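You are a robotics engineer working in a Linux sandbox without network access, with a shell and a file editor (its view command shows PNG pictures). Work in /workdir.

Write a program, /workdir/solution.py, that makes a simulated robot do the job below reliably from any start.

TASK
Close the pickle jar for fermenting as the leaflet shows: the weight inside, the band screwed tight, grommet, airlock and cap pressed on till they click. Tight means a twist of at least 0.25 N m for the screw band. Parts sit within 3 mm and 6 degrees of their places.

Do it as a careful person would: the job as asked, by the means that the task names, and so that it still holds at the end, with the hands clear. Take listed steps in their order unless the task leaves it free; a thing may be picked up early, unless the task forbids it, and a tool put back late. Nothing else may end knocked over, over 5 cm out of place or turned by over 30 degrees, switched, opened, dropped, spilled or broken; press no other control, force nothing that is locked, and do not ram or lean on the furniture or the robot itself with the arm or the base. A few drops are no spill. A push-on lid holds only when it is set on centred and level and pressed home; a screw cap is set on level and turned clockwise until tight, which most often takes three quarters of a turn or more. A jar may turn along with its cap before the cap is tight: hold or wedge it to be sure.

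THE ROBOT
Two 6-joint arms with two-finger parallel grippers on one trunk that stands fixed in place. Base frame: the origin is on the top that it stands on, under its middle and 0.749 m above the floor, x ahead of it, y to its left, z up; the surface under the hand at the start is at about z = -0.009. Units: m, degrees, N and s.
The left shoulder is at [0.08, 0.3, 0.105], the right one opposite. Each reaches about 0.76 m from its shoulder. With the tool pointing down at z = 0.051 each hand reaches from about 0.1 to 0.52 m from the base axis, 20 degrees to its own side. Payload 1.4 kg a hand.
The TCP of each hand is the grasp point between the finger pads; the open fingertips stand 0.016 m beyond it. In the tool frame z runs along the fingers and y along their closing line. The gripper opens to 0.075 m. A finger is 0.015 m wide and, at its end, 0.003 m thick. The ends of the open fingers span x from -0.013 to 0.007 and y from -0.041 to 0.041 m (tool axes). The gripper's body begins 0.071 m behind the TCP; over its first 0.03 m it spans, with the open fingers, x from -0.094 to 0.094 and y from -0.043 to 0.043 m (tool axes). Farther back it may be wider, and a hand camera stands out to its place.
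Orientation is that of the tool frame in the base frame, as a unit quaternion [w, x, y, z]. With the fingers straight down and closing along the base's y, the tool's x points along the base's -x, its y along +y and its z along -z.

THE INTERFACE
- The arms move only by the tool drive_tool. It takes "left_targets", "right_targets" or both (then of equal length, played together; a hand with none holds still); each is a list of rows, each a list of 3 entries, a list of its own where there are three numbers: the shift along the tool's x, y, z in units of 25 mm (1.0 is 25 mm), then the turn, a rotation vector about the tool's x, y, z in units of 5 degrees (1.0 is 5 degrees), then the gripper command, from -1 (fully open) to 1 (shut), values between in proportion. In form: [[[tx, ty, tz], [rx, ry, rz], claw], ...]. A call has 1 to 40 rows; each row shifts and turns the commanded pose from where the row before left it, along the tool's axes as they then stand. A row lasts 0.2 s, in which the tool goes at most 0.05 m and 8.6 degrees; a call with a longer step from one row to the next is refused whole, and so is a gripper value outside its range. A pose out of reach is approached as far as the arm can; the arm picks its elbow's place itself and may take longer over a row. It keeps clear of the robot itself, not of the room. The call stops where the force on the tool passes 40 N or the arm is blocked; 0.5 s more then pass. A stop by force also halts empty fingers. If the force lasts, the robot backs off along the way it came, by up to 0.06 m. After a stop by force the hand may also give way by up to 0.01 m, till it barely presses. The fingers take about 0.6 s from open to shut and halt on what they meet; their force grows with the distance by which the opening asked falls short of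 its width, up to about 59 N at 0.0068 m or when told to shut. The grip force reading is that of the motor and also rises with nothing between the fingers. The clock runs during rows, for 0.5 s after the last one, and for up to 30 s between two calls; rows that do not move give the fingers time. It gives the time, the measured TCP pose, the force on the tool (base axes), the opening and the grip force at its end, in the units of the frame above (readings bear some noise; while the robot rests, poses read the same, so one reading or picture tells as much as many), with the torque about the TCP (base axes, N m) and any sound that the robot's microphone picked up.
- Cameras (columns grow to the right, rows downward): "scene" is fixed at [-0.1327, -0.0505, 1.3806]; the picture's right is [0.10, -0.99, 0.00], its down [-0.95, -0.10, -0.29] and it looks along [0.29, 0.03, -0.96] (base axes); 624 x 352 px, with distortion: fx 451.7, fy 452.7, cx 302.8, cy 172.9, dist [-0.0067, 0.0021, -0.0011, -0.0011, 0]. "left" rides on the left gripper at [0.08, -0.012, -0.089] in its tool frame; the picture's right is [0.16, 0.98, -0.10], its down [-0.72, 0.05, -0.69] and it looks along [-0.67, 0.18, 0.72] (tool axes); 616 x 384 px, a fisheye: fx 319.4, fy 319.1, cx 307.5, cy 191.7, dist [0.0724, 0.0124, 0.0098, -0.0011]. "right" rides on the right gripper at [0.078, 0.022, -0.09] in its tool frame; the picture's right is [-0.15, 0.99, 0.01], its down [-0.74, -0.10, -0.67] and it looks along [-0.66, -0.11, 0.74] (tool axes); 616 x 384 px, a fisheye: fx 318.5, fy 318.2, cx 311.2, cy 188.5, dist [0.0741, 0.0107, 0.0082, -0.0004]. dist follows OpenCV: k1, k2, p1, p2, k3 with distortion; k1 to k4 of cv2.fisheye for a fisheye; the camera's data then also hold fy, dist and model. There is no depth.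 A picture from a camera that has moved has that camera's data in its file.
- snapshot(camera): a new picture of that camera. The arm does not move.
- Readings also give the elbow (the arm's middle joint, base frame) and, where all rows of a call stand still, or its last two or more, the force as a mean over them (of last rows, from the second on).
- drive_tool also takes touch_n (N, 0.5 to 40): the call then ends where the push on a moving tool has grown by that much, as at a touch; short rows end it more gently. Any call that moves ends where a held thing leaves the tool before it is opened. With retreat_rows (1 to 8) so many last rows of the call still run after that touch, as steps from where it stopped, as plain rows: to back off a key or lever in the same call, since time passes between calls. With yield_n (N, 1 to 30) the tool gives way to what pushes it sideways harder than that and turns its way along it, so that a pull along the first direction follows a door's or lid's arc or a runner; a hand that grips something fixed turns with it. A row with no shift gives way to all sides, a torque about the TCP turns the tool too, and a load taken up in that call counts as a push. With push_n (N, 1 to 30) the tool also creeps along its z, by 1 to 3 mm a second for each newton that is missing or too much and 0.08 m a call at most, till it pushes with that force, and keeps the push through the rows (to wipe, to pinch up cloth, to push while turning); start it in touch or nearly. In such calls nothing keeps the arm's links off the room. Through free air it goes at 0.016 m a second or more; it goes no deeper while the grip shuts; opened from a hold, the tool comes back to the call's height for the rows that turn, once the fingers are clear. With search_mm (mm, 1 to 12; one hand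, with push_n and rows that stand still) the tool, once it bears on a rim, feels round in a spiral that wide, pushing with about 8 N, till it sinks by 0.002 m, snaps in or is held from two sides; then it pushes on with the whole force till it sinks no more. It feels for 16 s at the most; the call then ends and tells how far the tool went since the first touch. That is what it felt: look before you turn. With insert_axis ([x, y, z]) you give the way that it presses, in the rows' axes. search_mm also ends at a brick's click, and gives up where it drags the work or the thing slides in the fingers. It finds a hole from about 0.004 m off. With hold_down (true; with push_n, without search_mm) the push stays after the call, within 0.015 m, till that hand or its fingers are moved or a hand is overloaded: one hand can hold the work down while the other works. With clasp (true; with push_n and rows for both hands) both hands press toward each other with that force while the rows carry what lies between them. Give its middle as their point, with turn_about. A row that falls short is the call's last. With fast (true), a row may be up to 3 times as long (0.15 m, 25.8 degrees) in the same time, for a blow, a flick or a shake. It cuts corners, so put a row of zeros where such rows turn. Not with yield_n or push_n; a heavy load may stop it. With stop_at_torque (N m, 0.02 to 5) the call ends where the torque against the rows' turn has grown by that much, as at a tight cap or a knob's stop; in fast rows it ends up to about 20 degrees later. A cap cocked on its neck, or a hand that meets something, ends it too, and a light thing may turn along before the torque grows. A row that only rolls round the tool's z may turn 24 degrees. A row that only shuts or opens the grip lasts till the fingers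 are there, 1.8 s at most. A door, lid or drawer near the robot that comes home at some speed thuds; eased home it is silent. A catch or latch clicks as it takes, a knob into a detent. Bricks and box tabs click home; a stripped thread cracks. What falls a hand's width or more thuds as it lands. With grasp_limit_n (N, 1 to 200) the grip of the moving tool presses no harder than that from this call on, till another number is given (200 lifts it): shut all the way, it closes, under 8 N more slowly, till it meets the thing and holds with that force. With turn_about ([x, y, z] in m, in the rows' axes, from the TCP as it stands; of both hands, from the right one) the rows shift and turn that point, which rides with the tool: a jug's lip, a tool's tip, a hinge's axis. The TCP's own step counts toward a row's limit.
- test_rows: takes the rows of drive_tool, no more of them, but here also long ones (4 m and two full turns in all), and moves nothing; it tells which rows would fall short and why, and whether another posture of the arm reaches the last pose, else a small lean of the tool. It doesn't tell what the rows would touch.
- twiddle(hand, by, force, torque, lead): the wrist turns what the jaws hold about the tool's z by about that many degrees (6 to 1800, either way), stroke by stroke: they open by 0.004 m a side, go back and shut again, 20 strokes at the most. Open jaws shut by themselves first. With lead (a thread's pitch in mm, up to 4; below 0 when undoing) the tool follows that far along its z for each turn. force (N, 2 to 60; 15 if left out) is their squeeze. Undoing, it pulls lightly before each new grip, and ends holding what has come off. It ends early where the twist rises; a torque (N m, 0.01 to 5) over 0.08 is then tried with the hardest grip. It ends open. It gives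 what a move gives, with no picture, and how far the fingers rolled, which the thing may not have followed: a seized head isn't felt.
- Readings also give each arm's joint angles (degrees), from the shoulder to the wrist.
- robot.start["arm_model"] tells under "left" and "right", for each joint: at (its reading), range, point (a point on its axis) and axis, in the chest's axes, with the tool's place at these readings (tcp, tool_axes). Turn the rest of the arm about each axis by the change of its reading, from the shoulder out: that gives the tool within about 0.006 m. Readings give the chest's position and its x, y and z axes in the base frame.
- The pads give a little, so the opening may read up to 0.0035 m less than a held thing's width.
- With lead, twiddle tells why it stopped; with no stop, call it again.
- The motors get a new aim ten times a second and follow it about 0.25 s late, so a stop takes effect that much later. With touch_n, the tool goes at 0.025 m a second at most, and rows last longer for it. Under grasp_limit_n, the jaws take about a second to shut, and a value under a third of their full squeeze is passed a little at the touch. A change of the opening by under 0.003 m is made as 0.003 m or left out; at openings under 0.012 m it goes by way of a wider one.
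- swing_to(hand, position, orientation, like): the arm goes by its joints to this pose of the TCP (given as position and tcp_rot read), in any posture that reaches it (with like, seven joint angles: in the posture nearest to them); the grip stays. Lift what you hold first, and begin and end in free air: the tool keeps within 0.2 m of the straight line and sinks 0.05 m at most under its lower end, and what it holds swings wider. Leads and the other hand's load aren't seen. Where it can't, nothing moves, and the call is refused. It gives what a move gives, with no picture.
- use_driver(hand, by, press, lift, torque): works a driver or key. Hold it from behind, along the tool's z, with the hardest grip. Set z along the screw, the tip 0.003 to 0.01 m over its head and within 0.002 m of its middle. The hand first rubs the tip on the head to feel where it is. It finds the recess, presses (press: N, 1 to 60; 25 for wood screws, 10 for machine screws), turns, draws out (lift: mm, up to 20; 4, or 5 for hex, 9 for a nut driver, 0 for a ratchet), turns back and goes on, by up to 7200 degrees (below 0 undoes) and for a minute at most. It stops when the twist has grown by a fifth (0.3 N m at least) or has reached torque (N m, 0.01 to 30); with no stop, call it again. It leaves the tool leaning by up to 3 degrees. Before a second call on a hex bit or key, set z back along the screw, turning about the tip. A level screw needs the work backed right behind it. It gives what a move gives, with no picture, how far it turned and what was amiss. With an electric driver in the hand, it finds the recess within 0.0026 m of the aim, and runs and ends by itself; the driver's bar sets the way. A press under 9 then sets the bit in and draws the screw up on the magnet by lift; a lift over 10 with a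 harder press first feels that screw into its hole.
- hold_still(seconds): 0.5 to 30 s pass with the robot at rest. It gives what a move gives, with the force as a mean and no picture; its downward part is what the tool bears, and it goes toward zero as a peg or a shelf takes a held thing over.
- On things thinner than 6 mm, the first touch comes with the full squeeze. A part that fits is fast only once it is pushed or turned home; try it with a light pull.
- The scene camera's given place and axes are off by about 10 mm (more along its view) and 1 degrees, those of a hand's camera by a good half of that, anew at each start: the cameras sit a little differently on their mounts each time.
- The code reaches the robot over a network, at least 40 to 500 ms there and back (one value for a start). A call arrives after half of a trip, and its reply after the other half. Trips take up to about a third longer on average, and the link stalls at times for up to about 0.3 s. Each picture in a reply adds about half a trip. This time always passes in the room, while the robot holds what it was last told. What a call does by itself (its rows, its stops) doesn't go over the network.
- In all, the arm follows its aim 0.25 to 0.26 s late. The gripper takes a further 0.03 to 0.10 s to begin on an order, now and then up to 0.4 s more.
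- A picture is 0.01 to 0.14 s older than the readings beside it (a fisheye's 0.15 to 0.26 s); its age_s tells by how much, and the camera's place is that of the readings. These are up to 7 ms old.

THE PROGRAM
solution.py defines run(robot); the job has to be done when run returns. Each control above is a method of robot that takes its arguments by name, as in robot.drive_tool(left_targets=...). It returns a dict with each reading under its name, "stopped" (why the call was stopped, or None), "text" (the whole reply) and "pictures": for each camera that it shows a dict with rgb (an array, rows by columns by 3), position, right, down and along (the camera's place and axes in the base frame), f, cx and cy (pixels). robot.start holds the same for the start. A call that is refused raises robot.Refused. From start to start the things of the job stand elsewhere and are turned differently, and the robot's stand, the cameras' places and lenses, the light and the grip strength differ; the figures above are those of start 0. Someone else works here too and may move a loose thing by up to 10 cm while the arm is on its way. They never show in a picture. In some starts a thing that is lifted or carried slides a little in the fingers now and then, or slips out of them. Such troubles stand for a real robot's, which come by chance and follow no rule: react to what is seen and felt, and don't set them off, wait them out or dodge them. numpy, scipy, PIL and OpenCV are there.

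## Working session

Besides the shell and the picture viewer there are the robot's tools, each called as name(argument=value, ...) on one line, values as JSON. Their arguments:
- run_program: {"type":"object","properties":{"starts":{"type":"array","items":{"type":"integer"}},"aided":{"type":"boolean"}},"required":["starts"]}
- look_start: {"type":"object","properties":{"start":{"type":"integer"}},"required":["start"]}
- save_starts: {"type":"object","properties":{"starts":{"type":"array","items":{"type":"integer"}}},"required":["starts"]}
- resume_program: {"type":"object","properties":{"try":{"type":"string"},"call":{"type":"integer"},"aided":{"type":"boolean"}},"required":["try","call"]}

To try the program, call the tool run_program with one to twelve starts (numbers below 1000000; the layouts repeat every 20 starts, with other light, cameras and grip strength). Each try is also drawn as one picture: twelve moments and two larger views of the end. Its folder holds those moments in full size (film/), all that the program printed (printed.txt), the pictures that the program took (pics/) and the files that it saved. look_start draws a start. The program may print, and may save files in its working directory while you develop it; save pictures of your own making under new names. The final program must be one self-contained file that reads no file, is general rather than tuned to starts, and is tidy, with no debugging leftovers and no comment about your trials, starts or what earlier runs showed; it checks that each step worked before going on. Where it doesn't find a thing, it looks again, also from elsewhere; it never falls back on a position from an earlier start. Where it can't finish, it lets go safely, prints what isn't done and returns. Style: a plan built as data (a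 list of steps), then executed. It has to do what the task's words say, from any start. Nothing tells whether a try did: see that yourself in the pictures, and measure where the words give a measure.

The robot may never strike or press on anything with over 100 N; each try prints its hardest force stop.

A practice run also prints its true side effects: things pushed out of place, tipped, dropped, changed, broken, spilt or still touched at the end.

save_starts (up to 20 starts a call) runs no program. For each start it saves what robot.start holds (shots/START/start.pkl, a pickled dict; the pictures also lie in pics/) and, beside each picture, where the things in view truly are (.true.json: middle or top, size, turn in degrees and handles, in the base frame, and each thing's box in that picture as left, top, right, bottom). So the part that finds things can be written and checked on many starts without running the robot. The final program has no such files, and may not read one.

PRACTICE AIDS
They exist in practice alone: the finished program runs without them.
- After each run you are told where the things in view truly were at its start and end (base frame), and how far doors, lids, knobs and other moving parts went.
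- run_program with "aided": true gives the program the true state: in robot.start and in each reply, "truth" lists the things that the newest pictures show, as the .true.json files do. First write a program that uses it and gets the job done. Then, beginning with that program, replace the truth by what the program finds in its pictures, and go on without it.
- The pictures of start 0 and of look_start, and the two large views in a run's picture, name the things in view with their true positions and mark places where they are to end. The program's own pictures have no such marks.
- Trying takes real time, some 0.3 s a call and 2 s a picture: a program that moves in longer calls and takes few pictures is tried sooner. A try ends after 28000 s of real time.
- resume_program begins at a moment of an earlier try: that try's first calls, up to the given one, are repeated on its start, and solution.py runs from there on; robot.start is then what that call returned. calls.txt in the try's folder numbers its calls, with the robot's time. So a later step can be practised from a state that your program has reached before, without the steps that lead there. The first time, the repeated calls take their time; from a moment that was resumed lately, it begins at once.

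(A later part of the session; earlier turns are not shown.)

```bash
cd /workdir && wc -l src/* dev/* 2>/dev/null; cat build.sh; cat src/s1_geom.py src/s2_vision.py
```

```text
   161 src/s1_geom.py
   342 src/s2_vision.py
   191 src/s3_calib.py
   207 src/s4_world.py
   174 src/s5_arm.py
   257 src/s6_cell.py
   233 src/s7_job.py
    80 dev/base0.py
   114 dev/cal.pkl
     1 dev/cal.py
    36 dev/cam.py
   212 dev/col.pkl
    56 dev/common.py
    94 dev/debug.py
    40 dev/e1.py
    39 dev/e2.py
   104 dev/e3.py
    77 dev/e4.py
    95 dev/e5.py
    19 dev/e6.py
    15 dev/e7.py
    11 dev/fing.pkl
    12 dev/fing2.pkl
   147 dev/fit0.py
    50 dev/fits.pkl
    54 dev/kin.py
     9 dev/lg.py
     3 dev/mkres.py
   432 dev/poses.pkl
    11 dev/sheet.py
    34 dev/shp.py
    12 dev/t_cal.py
    25 dev/t_cal2.py
    24 dev/t_cam.py
    32 dev/t_col.py
    20 dev/t_det.py
    39 dev/t_err.py
    57 dev/t_err2.py
    19 dev/t_fing.py
    59 dev/t_fing2.py
    71 dev/t_fing3.py
    24 dev/t_fit.py
    23 dev/t_leaf.py
    18 dev/t_link.py
    17 dev/t_mount.py
    33 dev/t_plan.py
    55 dev/t_pose.py
    11 dev/t_reach.py
    26 dev/t_rz.py
    19 dev/t_s.py
    32 dev/t_shape.py
    14 dev/t_stiff.py
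    20 dev/t_zoom.py
    28 dev/tarm.py
   102 dev/worlds.pkl
  4090 total
#!/bin/sh
cd /workdir; cat src/s[0-9]_*.py > solution.py; [ "$1" = final ] || cat dev/debug.py $1 >> solution.py; python -c "import ast;ast.parse(open('solution.py').read())"; wc -l solution.py
"""Closes a pickle jar for fermenting with a two-armed robot.

The program surveys the table, calibrates both arms against what their cameras see, and then
works through PLAN. Lengths are metres and angles radians, unless a name or comment says otherwise.
"""
from contextlib import suppress
from copy import copy
from dataclasses import dataclass
from itertools import product

import cv2
import numpy as np
from scipy.optimize import least_squares
from scipy.spatial.distance import cdist
from scipy.spatial.transform import Rotation

MM, DEG = 1e-3, np.pi / 180
AHEAD, LEFT, UP = np.eye(3)
FLAT = AHEAD + LEFT
FULL_OPENING = 0.075


# ---------------------------------------------------------------- geometry

def norm(v):
    return np.linalg.norm(v, axis=-1)


def dot(a, b):
    return (a * b).sum(-1)


def unit(v):
    return v / (norm(v)[..., None] + 1e-12)


def along(amount, direction):
    return np.asarray(amount)[..., None] * direction


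def turn(vector):
    """Rotation matrices for rotation vectors."""
    vector = np.asarray(vector, float)
    return Rotation.from_rotvec(vector.reshape(-1, 3)).as_matrix().reshape(vector.shape + (3,))


def about(axis, angle):
    return turn(along(angle, axis))


def turn_vector(matrix):
    return Rotation.from_matrix(matrix).as_rotvec()


def apply(matrix, v):
    return (matrix @ np.asarray(v)[..., None])[..., 0]


def angle_between(a, b):
    return np.arctan2(norm(np.cross(a, b)), dot(a, b))


def swing(a, b):
    """The shortest rotation that takes direction a to direction b."""
    return about(unit(np.cross(a, b)), angle_between(a, b))


def frame(axis):
    """A rotation whose z is the given axis."""
    x = unit(np.cross(LEFT if abs(axis[1]) < 0.9 else AHEAD, axis))
    return np.array([x, np.cross(axis, x), axis]).T


def squared_up(matrix):
    u, _, vt = np.linalg.svd(matrix)
    return u @ vt


def heading(angle):
    return along(np.cos(angle), AHEAD) + along(np.sin(angle), LEFT)


def bearing(v):
    return np.arctan2(v[..., 1], v[..., 0])


def grid(*axes):
    """All combinations of the given values, one in each row."""
    return np.stack(np.meshgrid(*axes, indexing='ij'), -1).reshape(-1, len(axes)).astype(float)


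def spread(limit, step):
    count = int(limit / step + 0.5)
    return np.arange(-count, count + 1) * step


def box_distance(points, half):
    """Signed distance to a box around the origin."""
    beyond = abs(points) - half
    return norm(np.maximum(beyond, 0)) + np.minimum(beyond.max(-1), 0)


def hand_axes(yaw, pitch, lean=0.0, roll=0.0):
    """Tool axes for fingers that point down, pitched toward the heading yaw and leant sideways."""
    return (about(UP, yaw) @ about(-LEFT, pitch) @ about(AHEAD, lean)
            @ np.diag([-1.0, 1.0, -1.0]) @ about(UP, roll))


class Linkage:
    """Closed-form kinematics of an arm: base yaw, three pitch joints, wrist lean and roll."""

    def __init__(self, model, chest):
        used = [0, 1, 3, 4, 5, 6]
        points, axes = np.array(model['point'])[used] + chest, np.array(model['axis'])[used]
        tcp, tool = np.array(model['tcp']) + chest, squared_up(np.array(model['tool_axes']).T)
        wrist = points[5] + axes[5] * dot(points[4] - points[5], axes[5])
        self.base = points[0] * FLAT
        plane = np.array([unit((wrist - self.base) * FLAT), UP]).T
        chain = (np.vstack([points[1:4], wrist]) - self.base) @ plane
        self.shoulder, self.lengths = chain[0], norm(np.diff(chain, axis=0))
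        self.wrist = (wrist - tcp) @ tool
        q = self.joints(tcp, tool)
        inward = -heading(q[0] + np.pi / 2)
        own_axes = np.array([UP, inward, inward, inward, np.cross(inward, tool[:, 2]), tool[:, 2]])
        travel = np.radians(np.array(model['range']) - np.array(model['at'])[:, None])[used]
        self.limits = np.sort(q[:, None] + np.sign(dot(own_axes, axes))[:, None] * travel)

    def joints(self, position, axes):
        """Joint angles for tool poses; a pose out of reach gives an elbow beyond its limit."""
        upper, fore, link = self.lengths
        wrist = position + axes @ self.wrist - self.base
        yaw = bearing(wrist)
        local = about(UP, -yaw) @ axes
        pitch = np.arctan2(local[..., 0, 2], -local[..., 2, 2])
        out = norm(wrist * FLAT) - link * np.sin(pitch) - self.shoulder[0]
        up = wrist[..., 2] + link * np.cos(pitch) - self.shoulder[1]
        stretch = (out ** 2 + up ** 2 - upper ** 2 - fore ** 2) / (2 * upper * fore)
        elbow = np.where(stretch < 0.97, -np.arccos(np.clip(stretch, -1, 1)), np.pi)
        shoulder = np.arctan2(up, out) - np.arctan2(fore * np.sin(elbow), upper + fore * np.cos(elbow))
        return np.stack([yaw, shoulder, elbow, pitch - shoulder - elbow,
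                         np.arcsin(np.clip(local[..., 1, 2], -1, 1)),
                         np.arctan2(local[..., 1, 0], local[..., 1, 1])], -1)

    def skeleton(self, q):
        """Places of shoulder, elbow, wrist pitch joint and wrist centre."""
        out = heading(q[..., 0])
        slopes = np.cumsum(q[..., 1:4], -1) - [0, 0, np.pi / 2]
        points = [self.base + self.shoulder[0] * out + self.shoulder[1] * UP]
        for i, length in enumerate(self.lengths):
            points.append(points[-1] + length * (along(np.cos(slopes[..., i]), out)
                                                 + along(np.sin(slopes[..., i]), UP)))
        return points

    def pose(self, q):
        axes = hand_axes(q[..., 0], q[..., 1:4].sum(-1), q[..., 4], q[..., 5])
        return self.skeleton(q)[-1] - axes @ self.wrist, axes

    def slack(self, q):
        """How far the nearest joint is from its limit."""
        return np.minimum(q - self.limits[:, 0], self.limits[:, 1] - q).min(-1)


# ---------------------------------------------------------------- pictures

def blurred(image, sigma):
    return cv2.GaussianBlur(np.asarray(image, np.float32), (0, 0), sigma)


def sample(image, pixels, mode=cv2.INTER_LINEAR):
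    """Values of an image at fractional pixels, zero outside it."""
    flat = np.asarray(pixels, np.float32).reshape(-1, 2)
    padded = np.vstack([flat, np.zeros((256 - len(flat) % 256, 2), np.float32)]).reshape(-1, 256, 2)
    values = cv2.remap(image, padded, None, mode).reshape((-1,) + image.shape[2:])
    return values[:len(flat)].reshape(np.shape(pixels)[:-1] + image.shape[2:])


def grain_of(image):
    """Edge direction as a doubled angle, near unit length on edges of any contrast."""
    smooth = blurred(image, 0.55)
    gx = cv2.Sobel(smooth, cv2.CV_32F, 1, 0, scale=1 / 8)
    gy = cv2.Sobel(smooth, cv2.CV_32F, 0, 1, scale=1 / 8)
    energy = dot(gx, gx) + dot(gy, gy)
    level = cv2.dilate(energy, np.ones((3, 3))) + 4 * np.median(energy) + 2
    return np.dstack([dot(gx, gx) - dot(gy, gy), 2 * dot(gx, gy)]) / level[..., None]


class View:
    """A picture with its lens and the best known pose of its camera."""

    def __init__(self, picture, source=None):
        self.image = blurred(picture['rgb'], 0.6)
        self.given = Pose(np.array(picture['position'], float),
                          squared_up(np.array([picture['right'], picture['down'], picture['along']]).T))
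        self.source, self.arms = source, []
        self.place()
        self.focus = np.array([picture['f'], picture.get('fy', picture['f'])])
        self.centre = np.array([picture['cx'], picture['cy']])
        self.bend = np.array(picture.get('dist', np.zeros(5)), float)
        self.fisheye = picture.get('model') == 'fisheye'
        self.clear = np.zeros(self.image.shape[:2], np.float32)
        self.clear[3:-3, 3:-3] = 1
        red, green, blue = levels = np.moveaxis(np.log(blurred(self.image, 0.6) + 8), -1, 0)
        self.tones = np.dstack([red - green, blue - green, levels.max(0)])
        self.warmth = blurred(red - blue, 1.0)
        self.grain = grain_of(self.image)
        self.soft_grain = blurred(self.grain, 1.5)

    def place(self):
        camera = self.source.camera(self.given) if self.source else self.given
        self.eye, self.axes = camera.place, camera.axes

    def project(self, points):
        x, y, z = np.moveaxis((points - self.eye) @ self.axes, -1, 0)
        k = self.bend
        if self.fisheye:
            radius = np.hypot(x, y) + 1e-12
            angle = np.arctan2(radius, z)
            s = np.minimum(angle ** 2, 2.5)
            scale = angle * (1 + s * (k[0] + s * (k[1] + s * (k[2] + s * k[3])))) / radius
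            return np.stack([x * scale, y * scale], -1) * self.focus + self.centre
        x, y = np.clip([x, y] / np.maximum(z, MM), -2, 2)
        s = x * x + y * y
        scale = 1 + s * (k[0] + s * (k[1] + s * k[4])) + 2 * k[2] * y + 2 * k[3] * x
        return np.stack([x * scale + k[3] * s, y * scale + k[2] * s], -1) * self.focus + self.centre

    def pixel_size(self, point):
        return norm(point - self.eye) / self.focus[0]

    def sees(self, points):
        return sample(self.clear, self.project(points))

    def without(self, *bodies):
        """This view with what convex bodies take up of it masked; each body is given by its corners."""
        view = copy(self)
        view.clear = self.clear.copy()
        share = np.linspace(0, 1, 7)[:, None, None, None]
        for corners in bodies:
            points = (corners[:, None] * share + corners * (1 - share)).reshape(-1, 3)
            points = points[unit(points - self.eye) @ self.axes[:, 2] > 0.2]
            if len(points):
                hull = cv2.convexHull(self.project(points).round().astype(np.int32))
                cv2.fillConvexPoly(view.clear, hull, 0)
                cv2.polylines(view.clear, [hull], True, 0, 4)
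        return view

    def likeness(self, pixels, colour):
        """How well the picture at these pixels lies within a range of colours, from 0 to 1."""
        tones = sample(self.tones, pixels) - self.source.cast
        low, high = np.array(colour).T
        return np.clip(0.5 + np.minimum(tones - low, high - tones) / [0.05, 0.08, 0.15], 0, 1).prod(-1)

    def trace(self, points, tangents):
        """Pixels and picture normals of edge points."""
        pixels = self.project(points)
        return pixels, unit(self.project(points + 1e-4 * tangents) - pixels)[..., ::-1] * [-1, 1]

    def agreement(self, pixels, normals, soft=False):
        """How well the picture's edges agree with the given ones, from -1 to 1 for each point."""
        x, y = np.moveaxis(normals, -1, 0)
        grain = sample(self.soft_grain if soft else self.grain, pixels)
        return (grain[..., 0] * (x * x - y * y) + grain[..., 1] * 2 * x * y) * sample(self.clear, pixels)

    def nearest_edges(self, pixels, normals, reach):
        """Offsets along the normals to the likeliest edges within reach pixels, and their weights."""
        steps = np.arange(-reach - 1.5, reach + 1.6, 0.5)
        lines = pixels[:, None] + steps[:, None] * normals[:, None]
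        sideways = along([-1.5, 0, 1.5], np.ones(2))[:, None, None] * normals[:, None, ::-1] * [-1, 1]
        profile = sample(self.image, lines + sideways, cv2.INTER_CUBIC).mean(0)
        slope, steps = norm(profile[:, 2:] - profile[:, :-2]), steps[2:-2]
        middle = slope[:, 1:-1]
        peaks = (middle >= slope[:, :-2]) & (middle > slope[:, 2:]) & (sample(self.clear, lines[:, 2:-2]) > 0.9)
        merit = peaks * middle / (middle + 10) * np.exp(-(steps / reach) ** 2)
        rows, best = np.arange(len(pixels)), merit.argmax(1)
        before, top, after = (slope[rows, best + i] for i in range(3))
        offsets = steps[best] + 0.25 * np.clip((before - after) / np.minimum(before - 2 * top + after, -1e-6), -1, 1)
        return offsets, (merit[rows, best] > 0) * top ** 2 / (top ** 2 + 25)


# ---------------------------------------------------------------- fitting shapes to pictures

@dataclass
class Pose:
    """Where a body is, how sure that is, and how well the pictures bear it out."""
    place: np.ndarray
    axes: np.ndarray
    support: float = 0.0
    doubt: np.ndarray = None

    @property
    def axis(self):
        return self.axes[..., 2]

    def at(self, height):
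        return self.place + along(height, self.axis)

    def to_world(self, points):
        return self.place + points @ self.axes.T

    def to_own(self, points):
        return (points - self.place) @ self.axes

    def carrying(self, other):
        return Pose(self.to_world(other.place), self.axes @ other.axes, other.support)

    def seen_from(self, other):
        return Pose(other.to_own(self.place), other.axes.T @ self.axes, self.support)

    def shifted(self, shift):
        return Pose(self.place + shift, self.axes, self.support)

    def turned(self, rotation, centre):
        return Pose(centre + apply(rotation, self.place - centre), rotation @ self.axes, self.support)

    def __getitem__(self, index):
        """One or several out of an array of poses."""
        return Pose(self.place[index], self.axes[index])


class Wire:
    """A rigid set of straight edges."""

    def __init__(self, segments, gap):
        points, tangents = [], []
        for a, b in np.asarray(segments):
            share = np.linspace(0, 1, int(norm(b - a) / gap) + 2)[1:-1, None]
            points.append(a + share * (b - a))
            tangents.append(unit(b - a) + 0 * share)
        self.points, self.tangents = np.vstack(points), np.vstack(tangents)

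    def edges(self, view, pose):
        return pose.to_world(self.points), self.tangents @ pose.axes.T


class Turned:
    """A body of revolution. Its sections, rims and walls are made of (radius, height) pairs."""

    def __init__(self, sections, rims, walls):
        self.sections, self.rims, self.walls = sections, rims, walls
        corners = np.vstack([*sections, rims, *walls])
        self.radius, self.height = corners.max(0)
        self.middle = (corners[:, 1].min() + self.height) / 2
        self.solid = np.zeros((2000, 450), np.uint8)
        for section in sections:
            cv2.fillPoly(self.solid, [np.round(section * 1e4 + [0, 10]).astype(np.int32)], 1)
        self.solid = cv2.erode(self.solid, np.ones((5, 5), np.uint8))
        outer = corners[cv2.convexHull(np.vstack([corners, corners * [-1, 1]]).astype(np.float32),
                                       returnPoints=False).ravel() % len(corners)]
        self.hull = np.vstack([radius * heading(np.arange(16) * np.pi / 8) + height * UP
                               for radius, height in np.unique(outer, axis=0)])
        inner = np.argwhere(self.solid)
        heights, radii = (inner[np.linspace(0, len(inner) - 1, 60).astype(int)] - [10, 0]).T * 1e-4
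        self.core = along(radii, heading(np.arange(60) * 2.4)) + along(heights, UP)

    @classmethod
    def from_millimetres(cls, section, rims, walls):
        return cls([np.array(section) * MM], np.array(rims) * MM, np.reshape(walls, (-1, 2, 2)) * MM)

    @classmethod
    def stacked(cls, layers):
        """One body from (shape, height of its foot) pairs."""
        return cls([section + [0, foot] for shape, foot in layers for section in shape.sections],
                   np.vstack([shape.rims + [0, foot] for shape, foot in layers]),
                   np.vstack([shape.walls + [0, foot] for shape, foot in layers]))

    def distance(self, points):
        """Signed distance to the cylinders that enclose the body's pieces."""
        across = np.stack([norm(points[..., :2]), points[..., 2]], -1)
        bounds = [(piece[:, 1].min(), *piece.max(0)) for piece in [*self.sections, *self.walls]]
        return np.min([box_distance(across - [0, (low + high) / 2], [radius, (high - low) / 2])
                       for low, radius, high in bounds], 0)

    def hidden(self, points, eye):
        way = points[:, None] + unit(eye - points)[:, None] * np.arange(0.5, 70, 0.8)[:, None] * MM
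        rows = np.clip(way[..., 2] * 1e4 + 10.5, 0, 1999).astype(int)
        columns = np.minimum(np.hypot(way[..., 0], way[..., 1]) * 1e4 + 0.5, 449).astype(int)
        return self.solid[rows, columns].any(1)

    def edges(self, view, pose):
        """Points and tangents, a few pixels apart, on the rims and outlines that the view can see."""
        eye = pose.to_own(view.eye)
        step = 3 * view.pixel_size(pose.at(self.height))
        points, tangents = [], []
        for radius, height in self.rims:
            angles = np.linspace(0, 2 * np.pi, int(np.clip(2 * np.pi * radius / step, 8, 150)), endpoint=False)
            points.append(radius * heading(angles) + height * UP)
            tangents.append(heading(angles + np.pi / 2))
        for (r0, z0), (r1, z1) in self.walls:
            grazing = (r0 + (r1 - r0) * (eye[2] - z0) / (z1 - z0)) / (norm(eye * FLAT) + 1e-9)
            count = max(1, int(np.hypot(r1 - r0, z1 - z0) / step))
            share = (np.arange(count) + 0.5)[:, None] / count
            for side in (1, -1) if abs(grazing) < 1 else ():
                out = heading(bearing(eye) + side * np.arccos(grazing))
                run = (r1 - r0) * out + (z1 - z0) * UP
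                points.append(r0 * out + z0 * UP + share * run)
                tangents.append(unit(run) + 0 * share)
        points, tangents = np.vstack(points), np.vstack(tangents)
        shown = ~self.hidden(points, eye)
        return pose.to_world(points[shown]), tangents[shown] @ pose.axes.T


def support(views, shape, pose):
    """The share of a shape's unhidden edges that the pictures show, less what one direction alone adds."""
    found, shown, directions = [], [], []
    for view in views:
        pixels, normals = view.trace(*shape.edges(view, pose))
        found.append(view.agreement(pixels, normals))
        shown.append(sample(view.clear, pixels))
        directions.append(np.exp(2j * bearing(normals)))
    total = 1 + sum(max(mask.sum(), 0.3 * len(mask)) for mask in shown)
    share = sum(map(np.sum, found)) / total
    return share - sum(abs((f - share * s) @ d) for f, s, d in zip(found, shown, directions)) / total


def fit(views, shape, guess, shift=0.01, tilt=4 * DEG, reaches=(4, 3, 2, 2, 2), pivot=0.0):
    """Pulls a shape onto the edges in the pictures.

    It may stray from the guess by about shift and tilt (one number, or one for each of its own
    axes), turning about the point at height pivot on its axis.
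    """
    own = np.kron(np.eye(2), guess.axes)
    prior = own @ np.diag(np.r_[np.ones(3) * shift, np.ones(3) * tilt] ** -2.0) @ own.T
    pose = guess
    for reach in reaches:
        centre = pose.at(pivot)
        stiffness = prior.copy()
        pull = prior @ np.r_[guess.at(pivot) - centre, turn_vector(guess.axes @ pose.axes.T)]
        for view in views:
            points, tangents = shape.edges(view, pose)
            pixels, normals = view.trace(points, tangents)
            offsets, weights = view.nearest_edges(pixels, normals, reach)
            weights = weights / (1 + (offsets / (0.3 * reach)) ** 2)
            slide = dot(view.project(points + 1e-5 * np.eye(3)[:, None]) - pixels, normals).T / 1e-5
            rates = np.hstack([slide, np.cross(points - centre, slide)])
            stiffness += rates.T @ (rates * weights[:, None])
            pull += rates.T @ (weights * offsets)
        step = np.linalg.solve(stiffness, pull)
        axes = turn(step[3:]) @ pose.axes
        pose = Pose(centre + step[:3] - pivot * axes[:, 2], axes)
    return Pose(pose.place, pose.axes, support(views, shape, pose), np.linalg.inv(stiffness))


def best_shifts(views, shape, pose, shifts, count=3):
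    """The few distinct shifts of a pose at which its edges agree best with the pictures."""
    scores, total, marks = np.zeros(len(shifts)), 1, []
    for view in views:
        points, tangents = (values[::2] for values in shape.edges(view, pose))
        normals = view.trace(points, tangents)[1]
        scores += view.agreement(view.project(points + shifts[:, None]), normals, soft=True).sum(1)
        total += len(points)
        marks.append(view.project(points.mean(0) + shifts))
    marks, found = np.hstack(marks), []
    while len(found) < count and scores.max() > -np.inf:
        best = scores.argmax()
        found.append(Pose(pose.place + shifts[best], pose.axes, scores[best] / total))
        scores[norm(marks - marks[best]) < 4] = -np.inf
    return found


def best_of(poses):
    return max(poses, key=lambda pose: pose.support)


def sight(view, shape, guesses, reach, tilt, pivot):
    """The best fit of a shape in one view, looked for within reach of the guesses."""
    centre = guesses[0].at(pivot)
    steps = spread(reach, 1.5 * view.pixel_size(centre))
    shifts = grid(steps, steps, [0]) @ frame(unit(centre - view.eye)).T
    starts = [start for guess in guesses for start in best_shifts([view], shape, guess, shifts, 2)]
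    return best_of(fit([view], shape, start, 3 * MM, tilt, (3, 2, 2, 2), pivot)
                   for start in guesses[:1] + sorted(starts, key=lambda pose: -pose.support)[:3])


def blend(estimates):
    """The likeliest vector, given (vector, covariance) pairs."""
    weights = [np.linalg.inv(covariance) for _, covariance in estimates]
    return np.linalg.solve(sum(weights), sum(weight @ vector for weight, (vector, _) in zip(weights, estimates)))


# A finger in the tool's axes, in millimetres, with y counted outward from its pad.
FINGER_OUTLINE = np.array([(-49.0, 2.17, -32.0), (-7.36, -0.09, 15.26), (5.84, 0.59, 17.3),
                           (5.4, 3.17, 14.9), (5.62, 7.64, -11.28), (5.73, 22.98, -48.3)]) * MM
FINGER_SECTIONS = np.array([[(x, y, z) for x in (front, back) for y in (0, thick)] for z, front, back, thick in (
    (16, -7.5, 6, 3), (-11, -31, 7, 7.7), (-49, -64, 9, 24), (-66, -70, 13, 28))]) * MM


def on_finger(points, side, opening):
    return points * [1, side, 1] + side * opening / 2 * LEFT


def camera_mount(view, tool, opening):
    """Where a hand's camera truly sits in the tool's axes, from the outline of the fingers in a view."""
    outlines = [on_finger(FINGER_OUTLINE, side, opening)[::-side] for side in (1, -1)]
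    fingers = Wire([pair for line in outlines for pair in zip(line, line[1:])], 3 * MM)
    points, tangents = fingers.edges(view, tool)
    normals = view.trace(points, tangents)[1]
    shade = np.log(blurred(view.image.max(2), 1.2) + 10)
    shifts = grid(spread(13, 0.8), spread(13, 0.8), spread(20, 2.5)) @ view.axes.T * MM
    pixels = view.project(points + shifts[:, None])
    contrast = np.tanh(3 * (sample(shade, pixels + 2.5 * normals) - sample(shade, pixels - 2.5 * normals)))
    scores = (contrast + view.agreement(pixels, normals, soft=True)).mean(1)
    seen = fit([view], fingers, Pose(tool.place + shifts[scores.argmax()], tool.axes), 4 * MM, 0.6 * DEG)
    return Pose(view.eye, view.axes, seen.support).seen_from(seen)
```

```bash
cd /workdir && cat src/s3_calib.py
```

```text
# ---------------------------------------------------------------- calibration

BOARD_SIZE = np.array([0.480, 0.280, 0.015])
WORK_AREA = np.array([[-0.16, -0.56], [0.72, 0.56]])
CUBE = grid([-1, 1], [-1, 1], [-1, 1])
PALM = grid([-0.090, 0.020], [-0.094, 0.094], [-0.100, -0.066])


class Chart:
    """A regular grid over the table top; its maps are indexed by x, then y."""

    def __init__(self, cell, area=WORK_AREA):
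        self.cell = cell
        xs, ys = (np.arange(low, high, cell) for low, high in area.T)
        self.points = grid(xs, ys, [0]).reshape(len(xs), len(ys), 3).astype(np.float32)

    def offsets(self, reach):
        steps = spread(reach, self.cell)
        return grid(steps, steps, [0]).reshape(len(steps), len(steps), 3)

    def peaks(self, scores, count, apart):
        scores, points = scores.ravel().copy(), self.points.reshape(-1, 3)
        for _ in range(count):
            best = scores.argmax()
            yield points[best].astype(float), float(scores[best])
            scores[norm(points - points[best]) < apart] = -np.inf


def filtered(values, kernel):
    return cv2.filter2D(values.astype(np.float32), -1, kernel.astype(np.float32), borderType=cv2.BORDER_CONSTANT)


class FixedCamera:
    """The scene camera, with the errors of its given place and axes."""
    SPREAD = np.repeat([12 * MM, DEG], 3)

    def __init__(self):
        self.errors, self.cast = np.zeros(6), np.zeros(3)

    def camera(self, given):
        return Pose(given.place + self.errors[:3], turn(self.errors[3:]) @ given.axes)


class ArmModel:
    """Links an arm's readings to its true pose.

    The errors are six joint offsets, a tilt and a shift of the base, and a turn of the hand's camera.
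    """
    SPREAD = np.r_[np.radians([0.4, 1.0, 0.5, 2.5, 1.8, 1.8, 0.3, 1.3]), 9 * MM, 3 * MM, 3 * MM, [0.4 * DEG] * 3]

    def __init__(self, linkage, tool, view, opening):
        self.linkage = linkage
        self.tool_from_camera = tool.seen_from(view.given)
        self.mount = camera_mount(view, tool, opening)
        self.errors, self.cast = np.zeros(len(self.SPREAD)), np.zeros(3)

    @property
    def stand(self):
        tilt = turn(np.r_[self.errors[6:8], 0])
        return Pose(self.linkage.base - tilt @ self.linkage.base + self.errors[8:11], tilt)

    def pose(self, joints):
        """The true tool pose for joint angles as they are read."""
        return self.stand.carrying(Pose(*self.linkage.pose(joints + self.errors[:6])))

    def joints(self, pose):
        """The joint angles that are read at a true tool pose."""
        local = pose.seen_from(self.stand)
        return self.linkage.joints(local.place, local.axes) - self.errors[:6]

    def true(self, reading):
        return self.pose(self.linkage.joints(reading.place, reading.axes))

    def reading(self, pose):
        return Pose(*self.linkage.pose(self.joints(pose)))

    def camera_on(self, tool):
        return tool.carrying(Pose(np.zeros(3), turn(self.errors[11:]))).carrying(self.mount)

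    def camera(self, given):
        return self.camera_on(self.true(given.carrying(self.tool_from_camera)))

    def skeleton(self, joints):
        return self.stand.to_world(np.stack(self.linkage.skeleton(joints + self.errors[:6]), -2))

    def bodies(self, joints, opening):
        """The corners of convex pieces that cover the arm."""
        tool, chain = self.pose(joints), np.vstack([self.linkage.base, self.skeleton(joints)])
        links = [np.vstack([a + 0.04 * CUBE, b + 0.04 * CUBE]) for a, b in zip(chain, chain[1:])]
        stalk = np.vstack([chain[-1] + 0.01 * CUBE, tool.to_world(self.mount.place + 0.02 * CUBE)])
        return links + [stalk] + hand_bodies(tool, opening)

    def view(self, picture, opening):
        """A hand camera's picture, placed, with the hand itself masked."""
        view = View(picture, self)
        return view.without(*hand_bodies(self.true(view.given.carrying(self.tool_from_camera)), opening))


def hand_bodies(tool, opening):
    """The corners of the convex pieces that a gripper is made of."""
    pieces = [on_finger(np.vstack(pair), side, opening)
              for side in (1, -1) for pair in zip(FINGER_SECTIONS, FINGER_SECTIONS[1:])]
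    return [tool.to_world(corners) for corners in [PALM] + pieces]


def spot_board(views):
    """A rough pose of the board: the rectangle of its size that is warmer in colour than what is round it."""
    chart, warmth, found = Chart(5 * MM), 0, []
    for view in views:
        seen, shown = sample(view.warmth, view.project(chart.points)), view.sees(chart.points)
        warmth += shown * np.clip(seen - blurred(seen * shown, 8) / (blurred(shown, 8) + 1e-6), -0.1, 0.1)
    for axes in about(UP, np.arange(-180, 0, 2) * DEG):
        inside = -box_distance((chart.offsets(0.32) @ axes)[..., :2], BOARD_SIZE[:2] / 2)
        kernel = np.sign(inside) * (abs(inside) < 0.035)
        scores = filtered(warmth, kernel / np.where(kernel > 0, (kernel > 0).sum(), (kernel < 0).sum()))
        found += [Pose(place, axes, score) for place, score in chart.peaks(scores, 1, 0)]
    return best_of(found)


def board_outline(view, board):
    """The four sides of the board's silhouette, in the board's axes."""
    eye, half = board.to_own(view.eye), BOARD_SIZE / 2
    sides = []
    for out in heading(np.arange(4) * np.pi / 2):
        run = np.cross(UP, out)
        middle = out * half - (BOARD_SIZE[2] - MM if dot(eye - out * half, out) > 0 else MM) * UP
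        sides.append([middle - run * (half - 0.015), middle + run * (half - 0.015)])
    return np.array(sides)


def board_sightings(view, board, reach):
    """Where a view shows the board's outline: points of the board, their pixels, normals and weights."""
    outline = Wire(board_outline(view, board), 8 * MM)
    pixels, normals = view.trace(*outline.edges(view, board))
    if reach > 4:
        steps = np.arange(-reach, reach + 1.0)
        lines = pixels[:, None] + steps[:, None] * normals[:, None]
        inner, outer = lines - 3 * normals[:, None], lines + 3 * normals[:, None]
        drop = np.tanh(6 * (sample(view.warmth, inner) - sample(view.warmth, outer)))
        merit = drop * sample(view.clear, inner) * sample(view.clear, outer) * np.exp(-0.3 * (steps / reach) ** 2)
        offsets, weights = steps[merit.argmax(1)], merit.max(1) > 0.4
    else:
        offsets, weights = view.nearest_edges(pixels, normals, reach)
    return outline.points, pixels + along(offsets, normals), normals * weights[:, None]


def calibrate(views, board):
    """Adjusts the errors of arms and cameras till all views agree on the level board, and returns its pose."""
    sources = list(dict.fromkeys(view.source for view in views))
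    cuts = np.cumsum([len(source.SPREAD) for source in sources])

    def adopt(state):
        *errors, shift = np.split(state, cuts)
        for source, values in zip(sources, errors):
            source.errors = values * source.SPREAD
        for view in views:
            view.place()
        return Pose(board.place + shift[:3] * [0.05, 0.05, 0.02], about(UP, shift[3] * 4 * DEG) @ board.axes)

    def misfit(state, sightings, tolerance):
        pose = adopt(state)
        misses = np.concatenate([dot(view.project(pose.to_world(points)) - pixels, normals)
                                 for view, (points, pixels, normals) in zip(views, sightings)]) / tolerance
        return np.r_[state, 0.5 * np.sign(misses) * np.sqrt(np.log1p(misses ** 2))]

    state = np.zeros(cuts[-1] + 4)
    for reach in (60, 40, 20, 10, 5, 3, 2):
        pose = adopt(state)
        sightings = [board_sightings(view, pose, reach) for view in views]
        state = least_squares(misfit, state, args=(sightings, 0.4 * reach), method='lm', ftol=1e-3).x
    return adopt(state)


def anchor(view, board):
    """Takes up the play that calibration leaves, by nudging one view's camera on to the board's outline."""
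    camera = Pose(view.eye, view.axes)
    outline = Wire(camera.to_own(board.to_world(board_outline(view, board))), 8 * MM)
    camera = camera.carrying(camera.seen_from(fit([view], outline, camera, MM, 0.3 * DEG, (6, 4, 3, 2))))
    view.eye, view.axes = camera.place, camera.axes


def balance_colours(views, board):
    """Takes the tone midway between board and table as each camera's neutral."""
    spots = grid(spread(0.30, 0.01), spread(0.19, 0.01), [0])
    beyond = box_distance(spots[:, :2], BOARD_SIZE[:2] / 2)
    patches = [board.to_world(spots[beyond < -0.01]), board.to_world(spots[beyond > 0.015] - BOARD_SIZE * UP)]
    for source in {view.source for view in views}:
        tones = [np.vstack([sample(view.tones, view.project(patch[view.sees(patch) > 0.9]))
                            for view in views if view.source is source]) for patch in patches]
        source.cast = np.mean([np.median(tone, 0) for tone in tones if len(tone)], 0)
```

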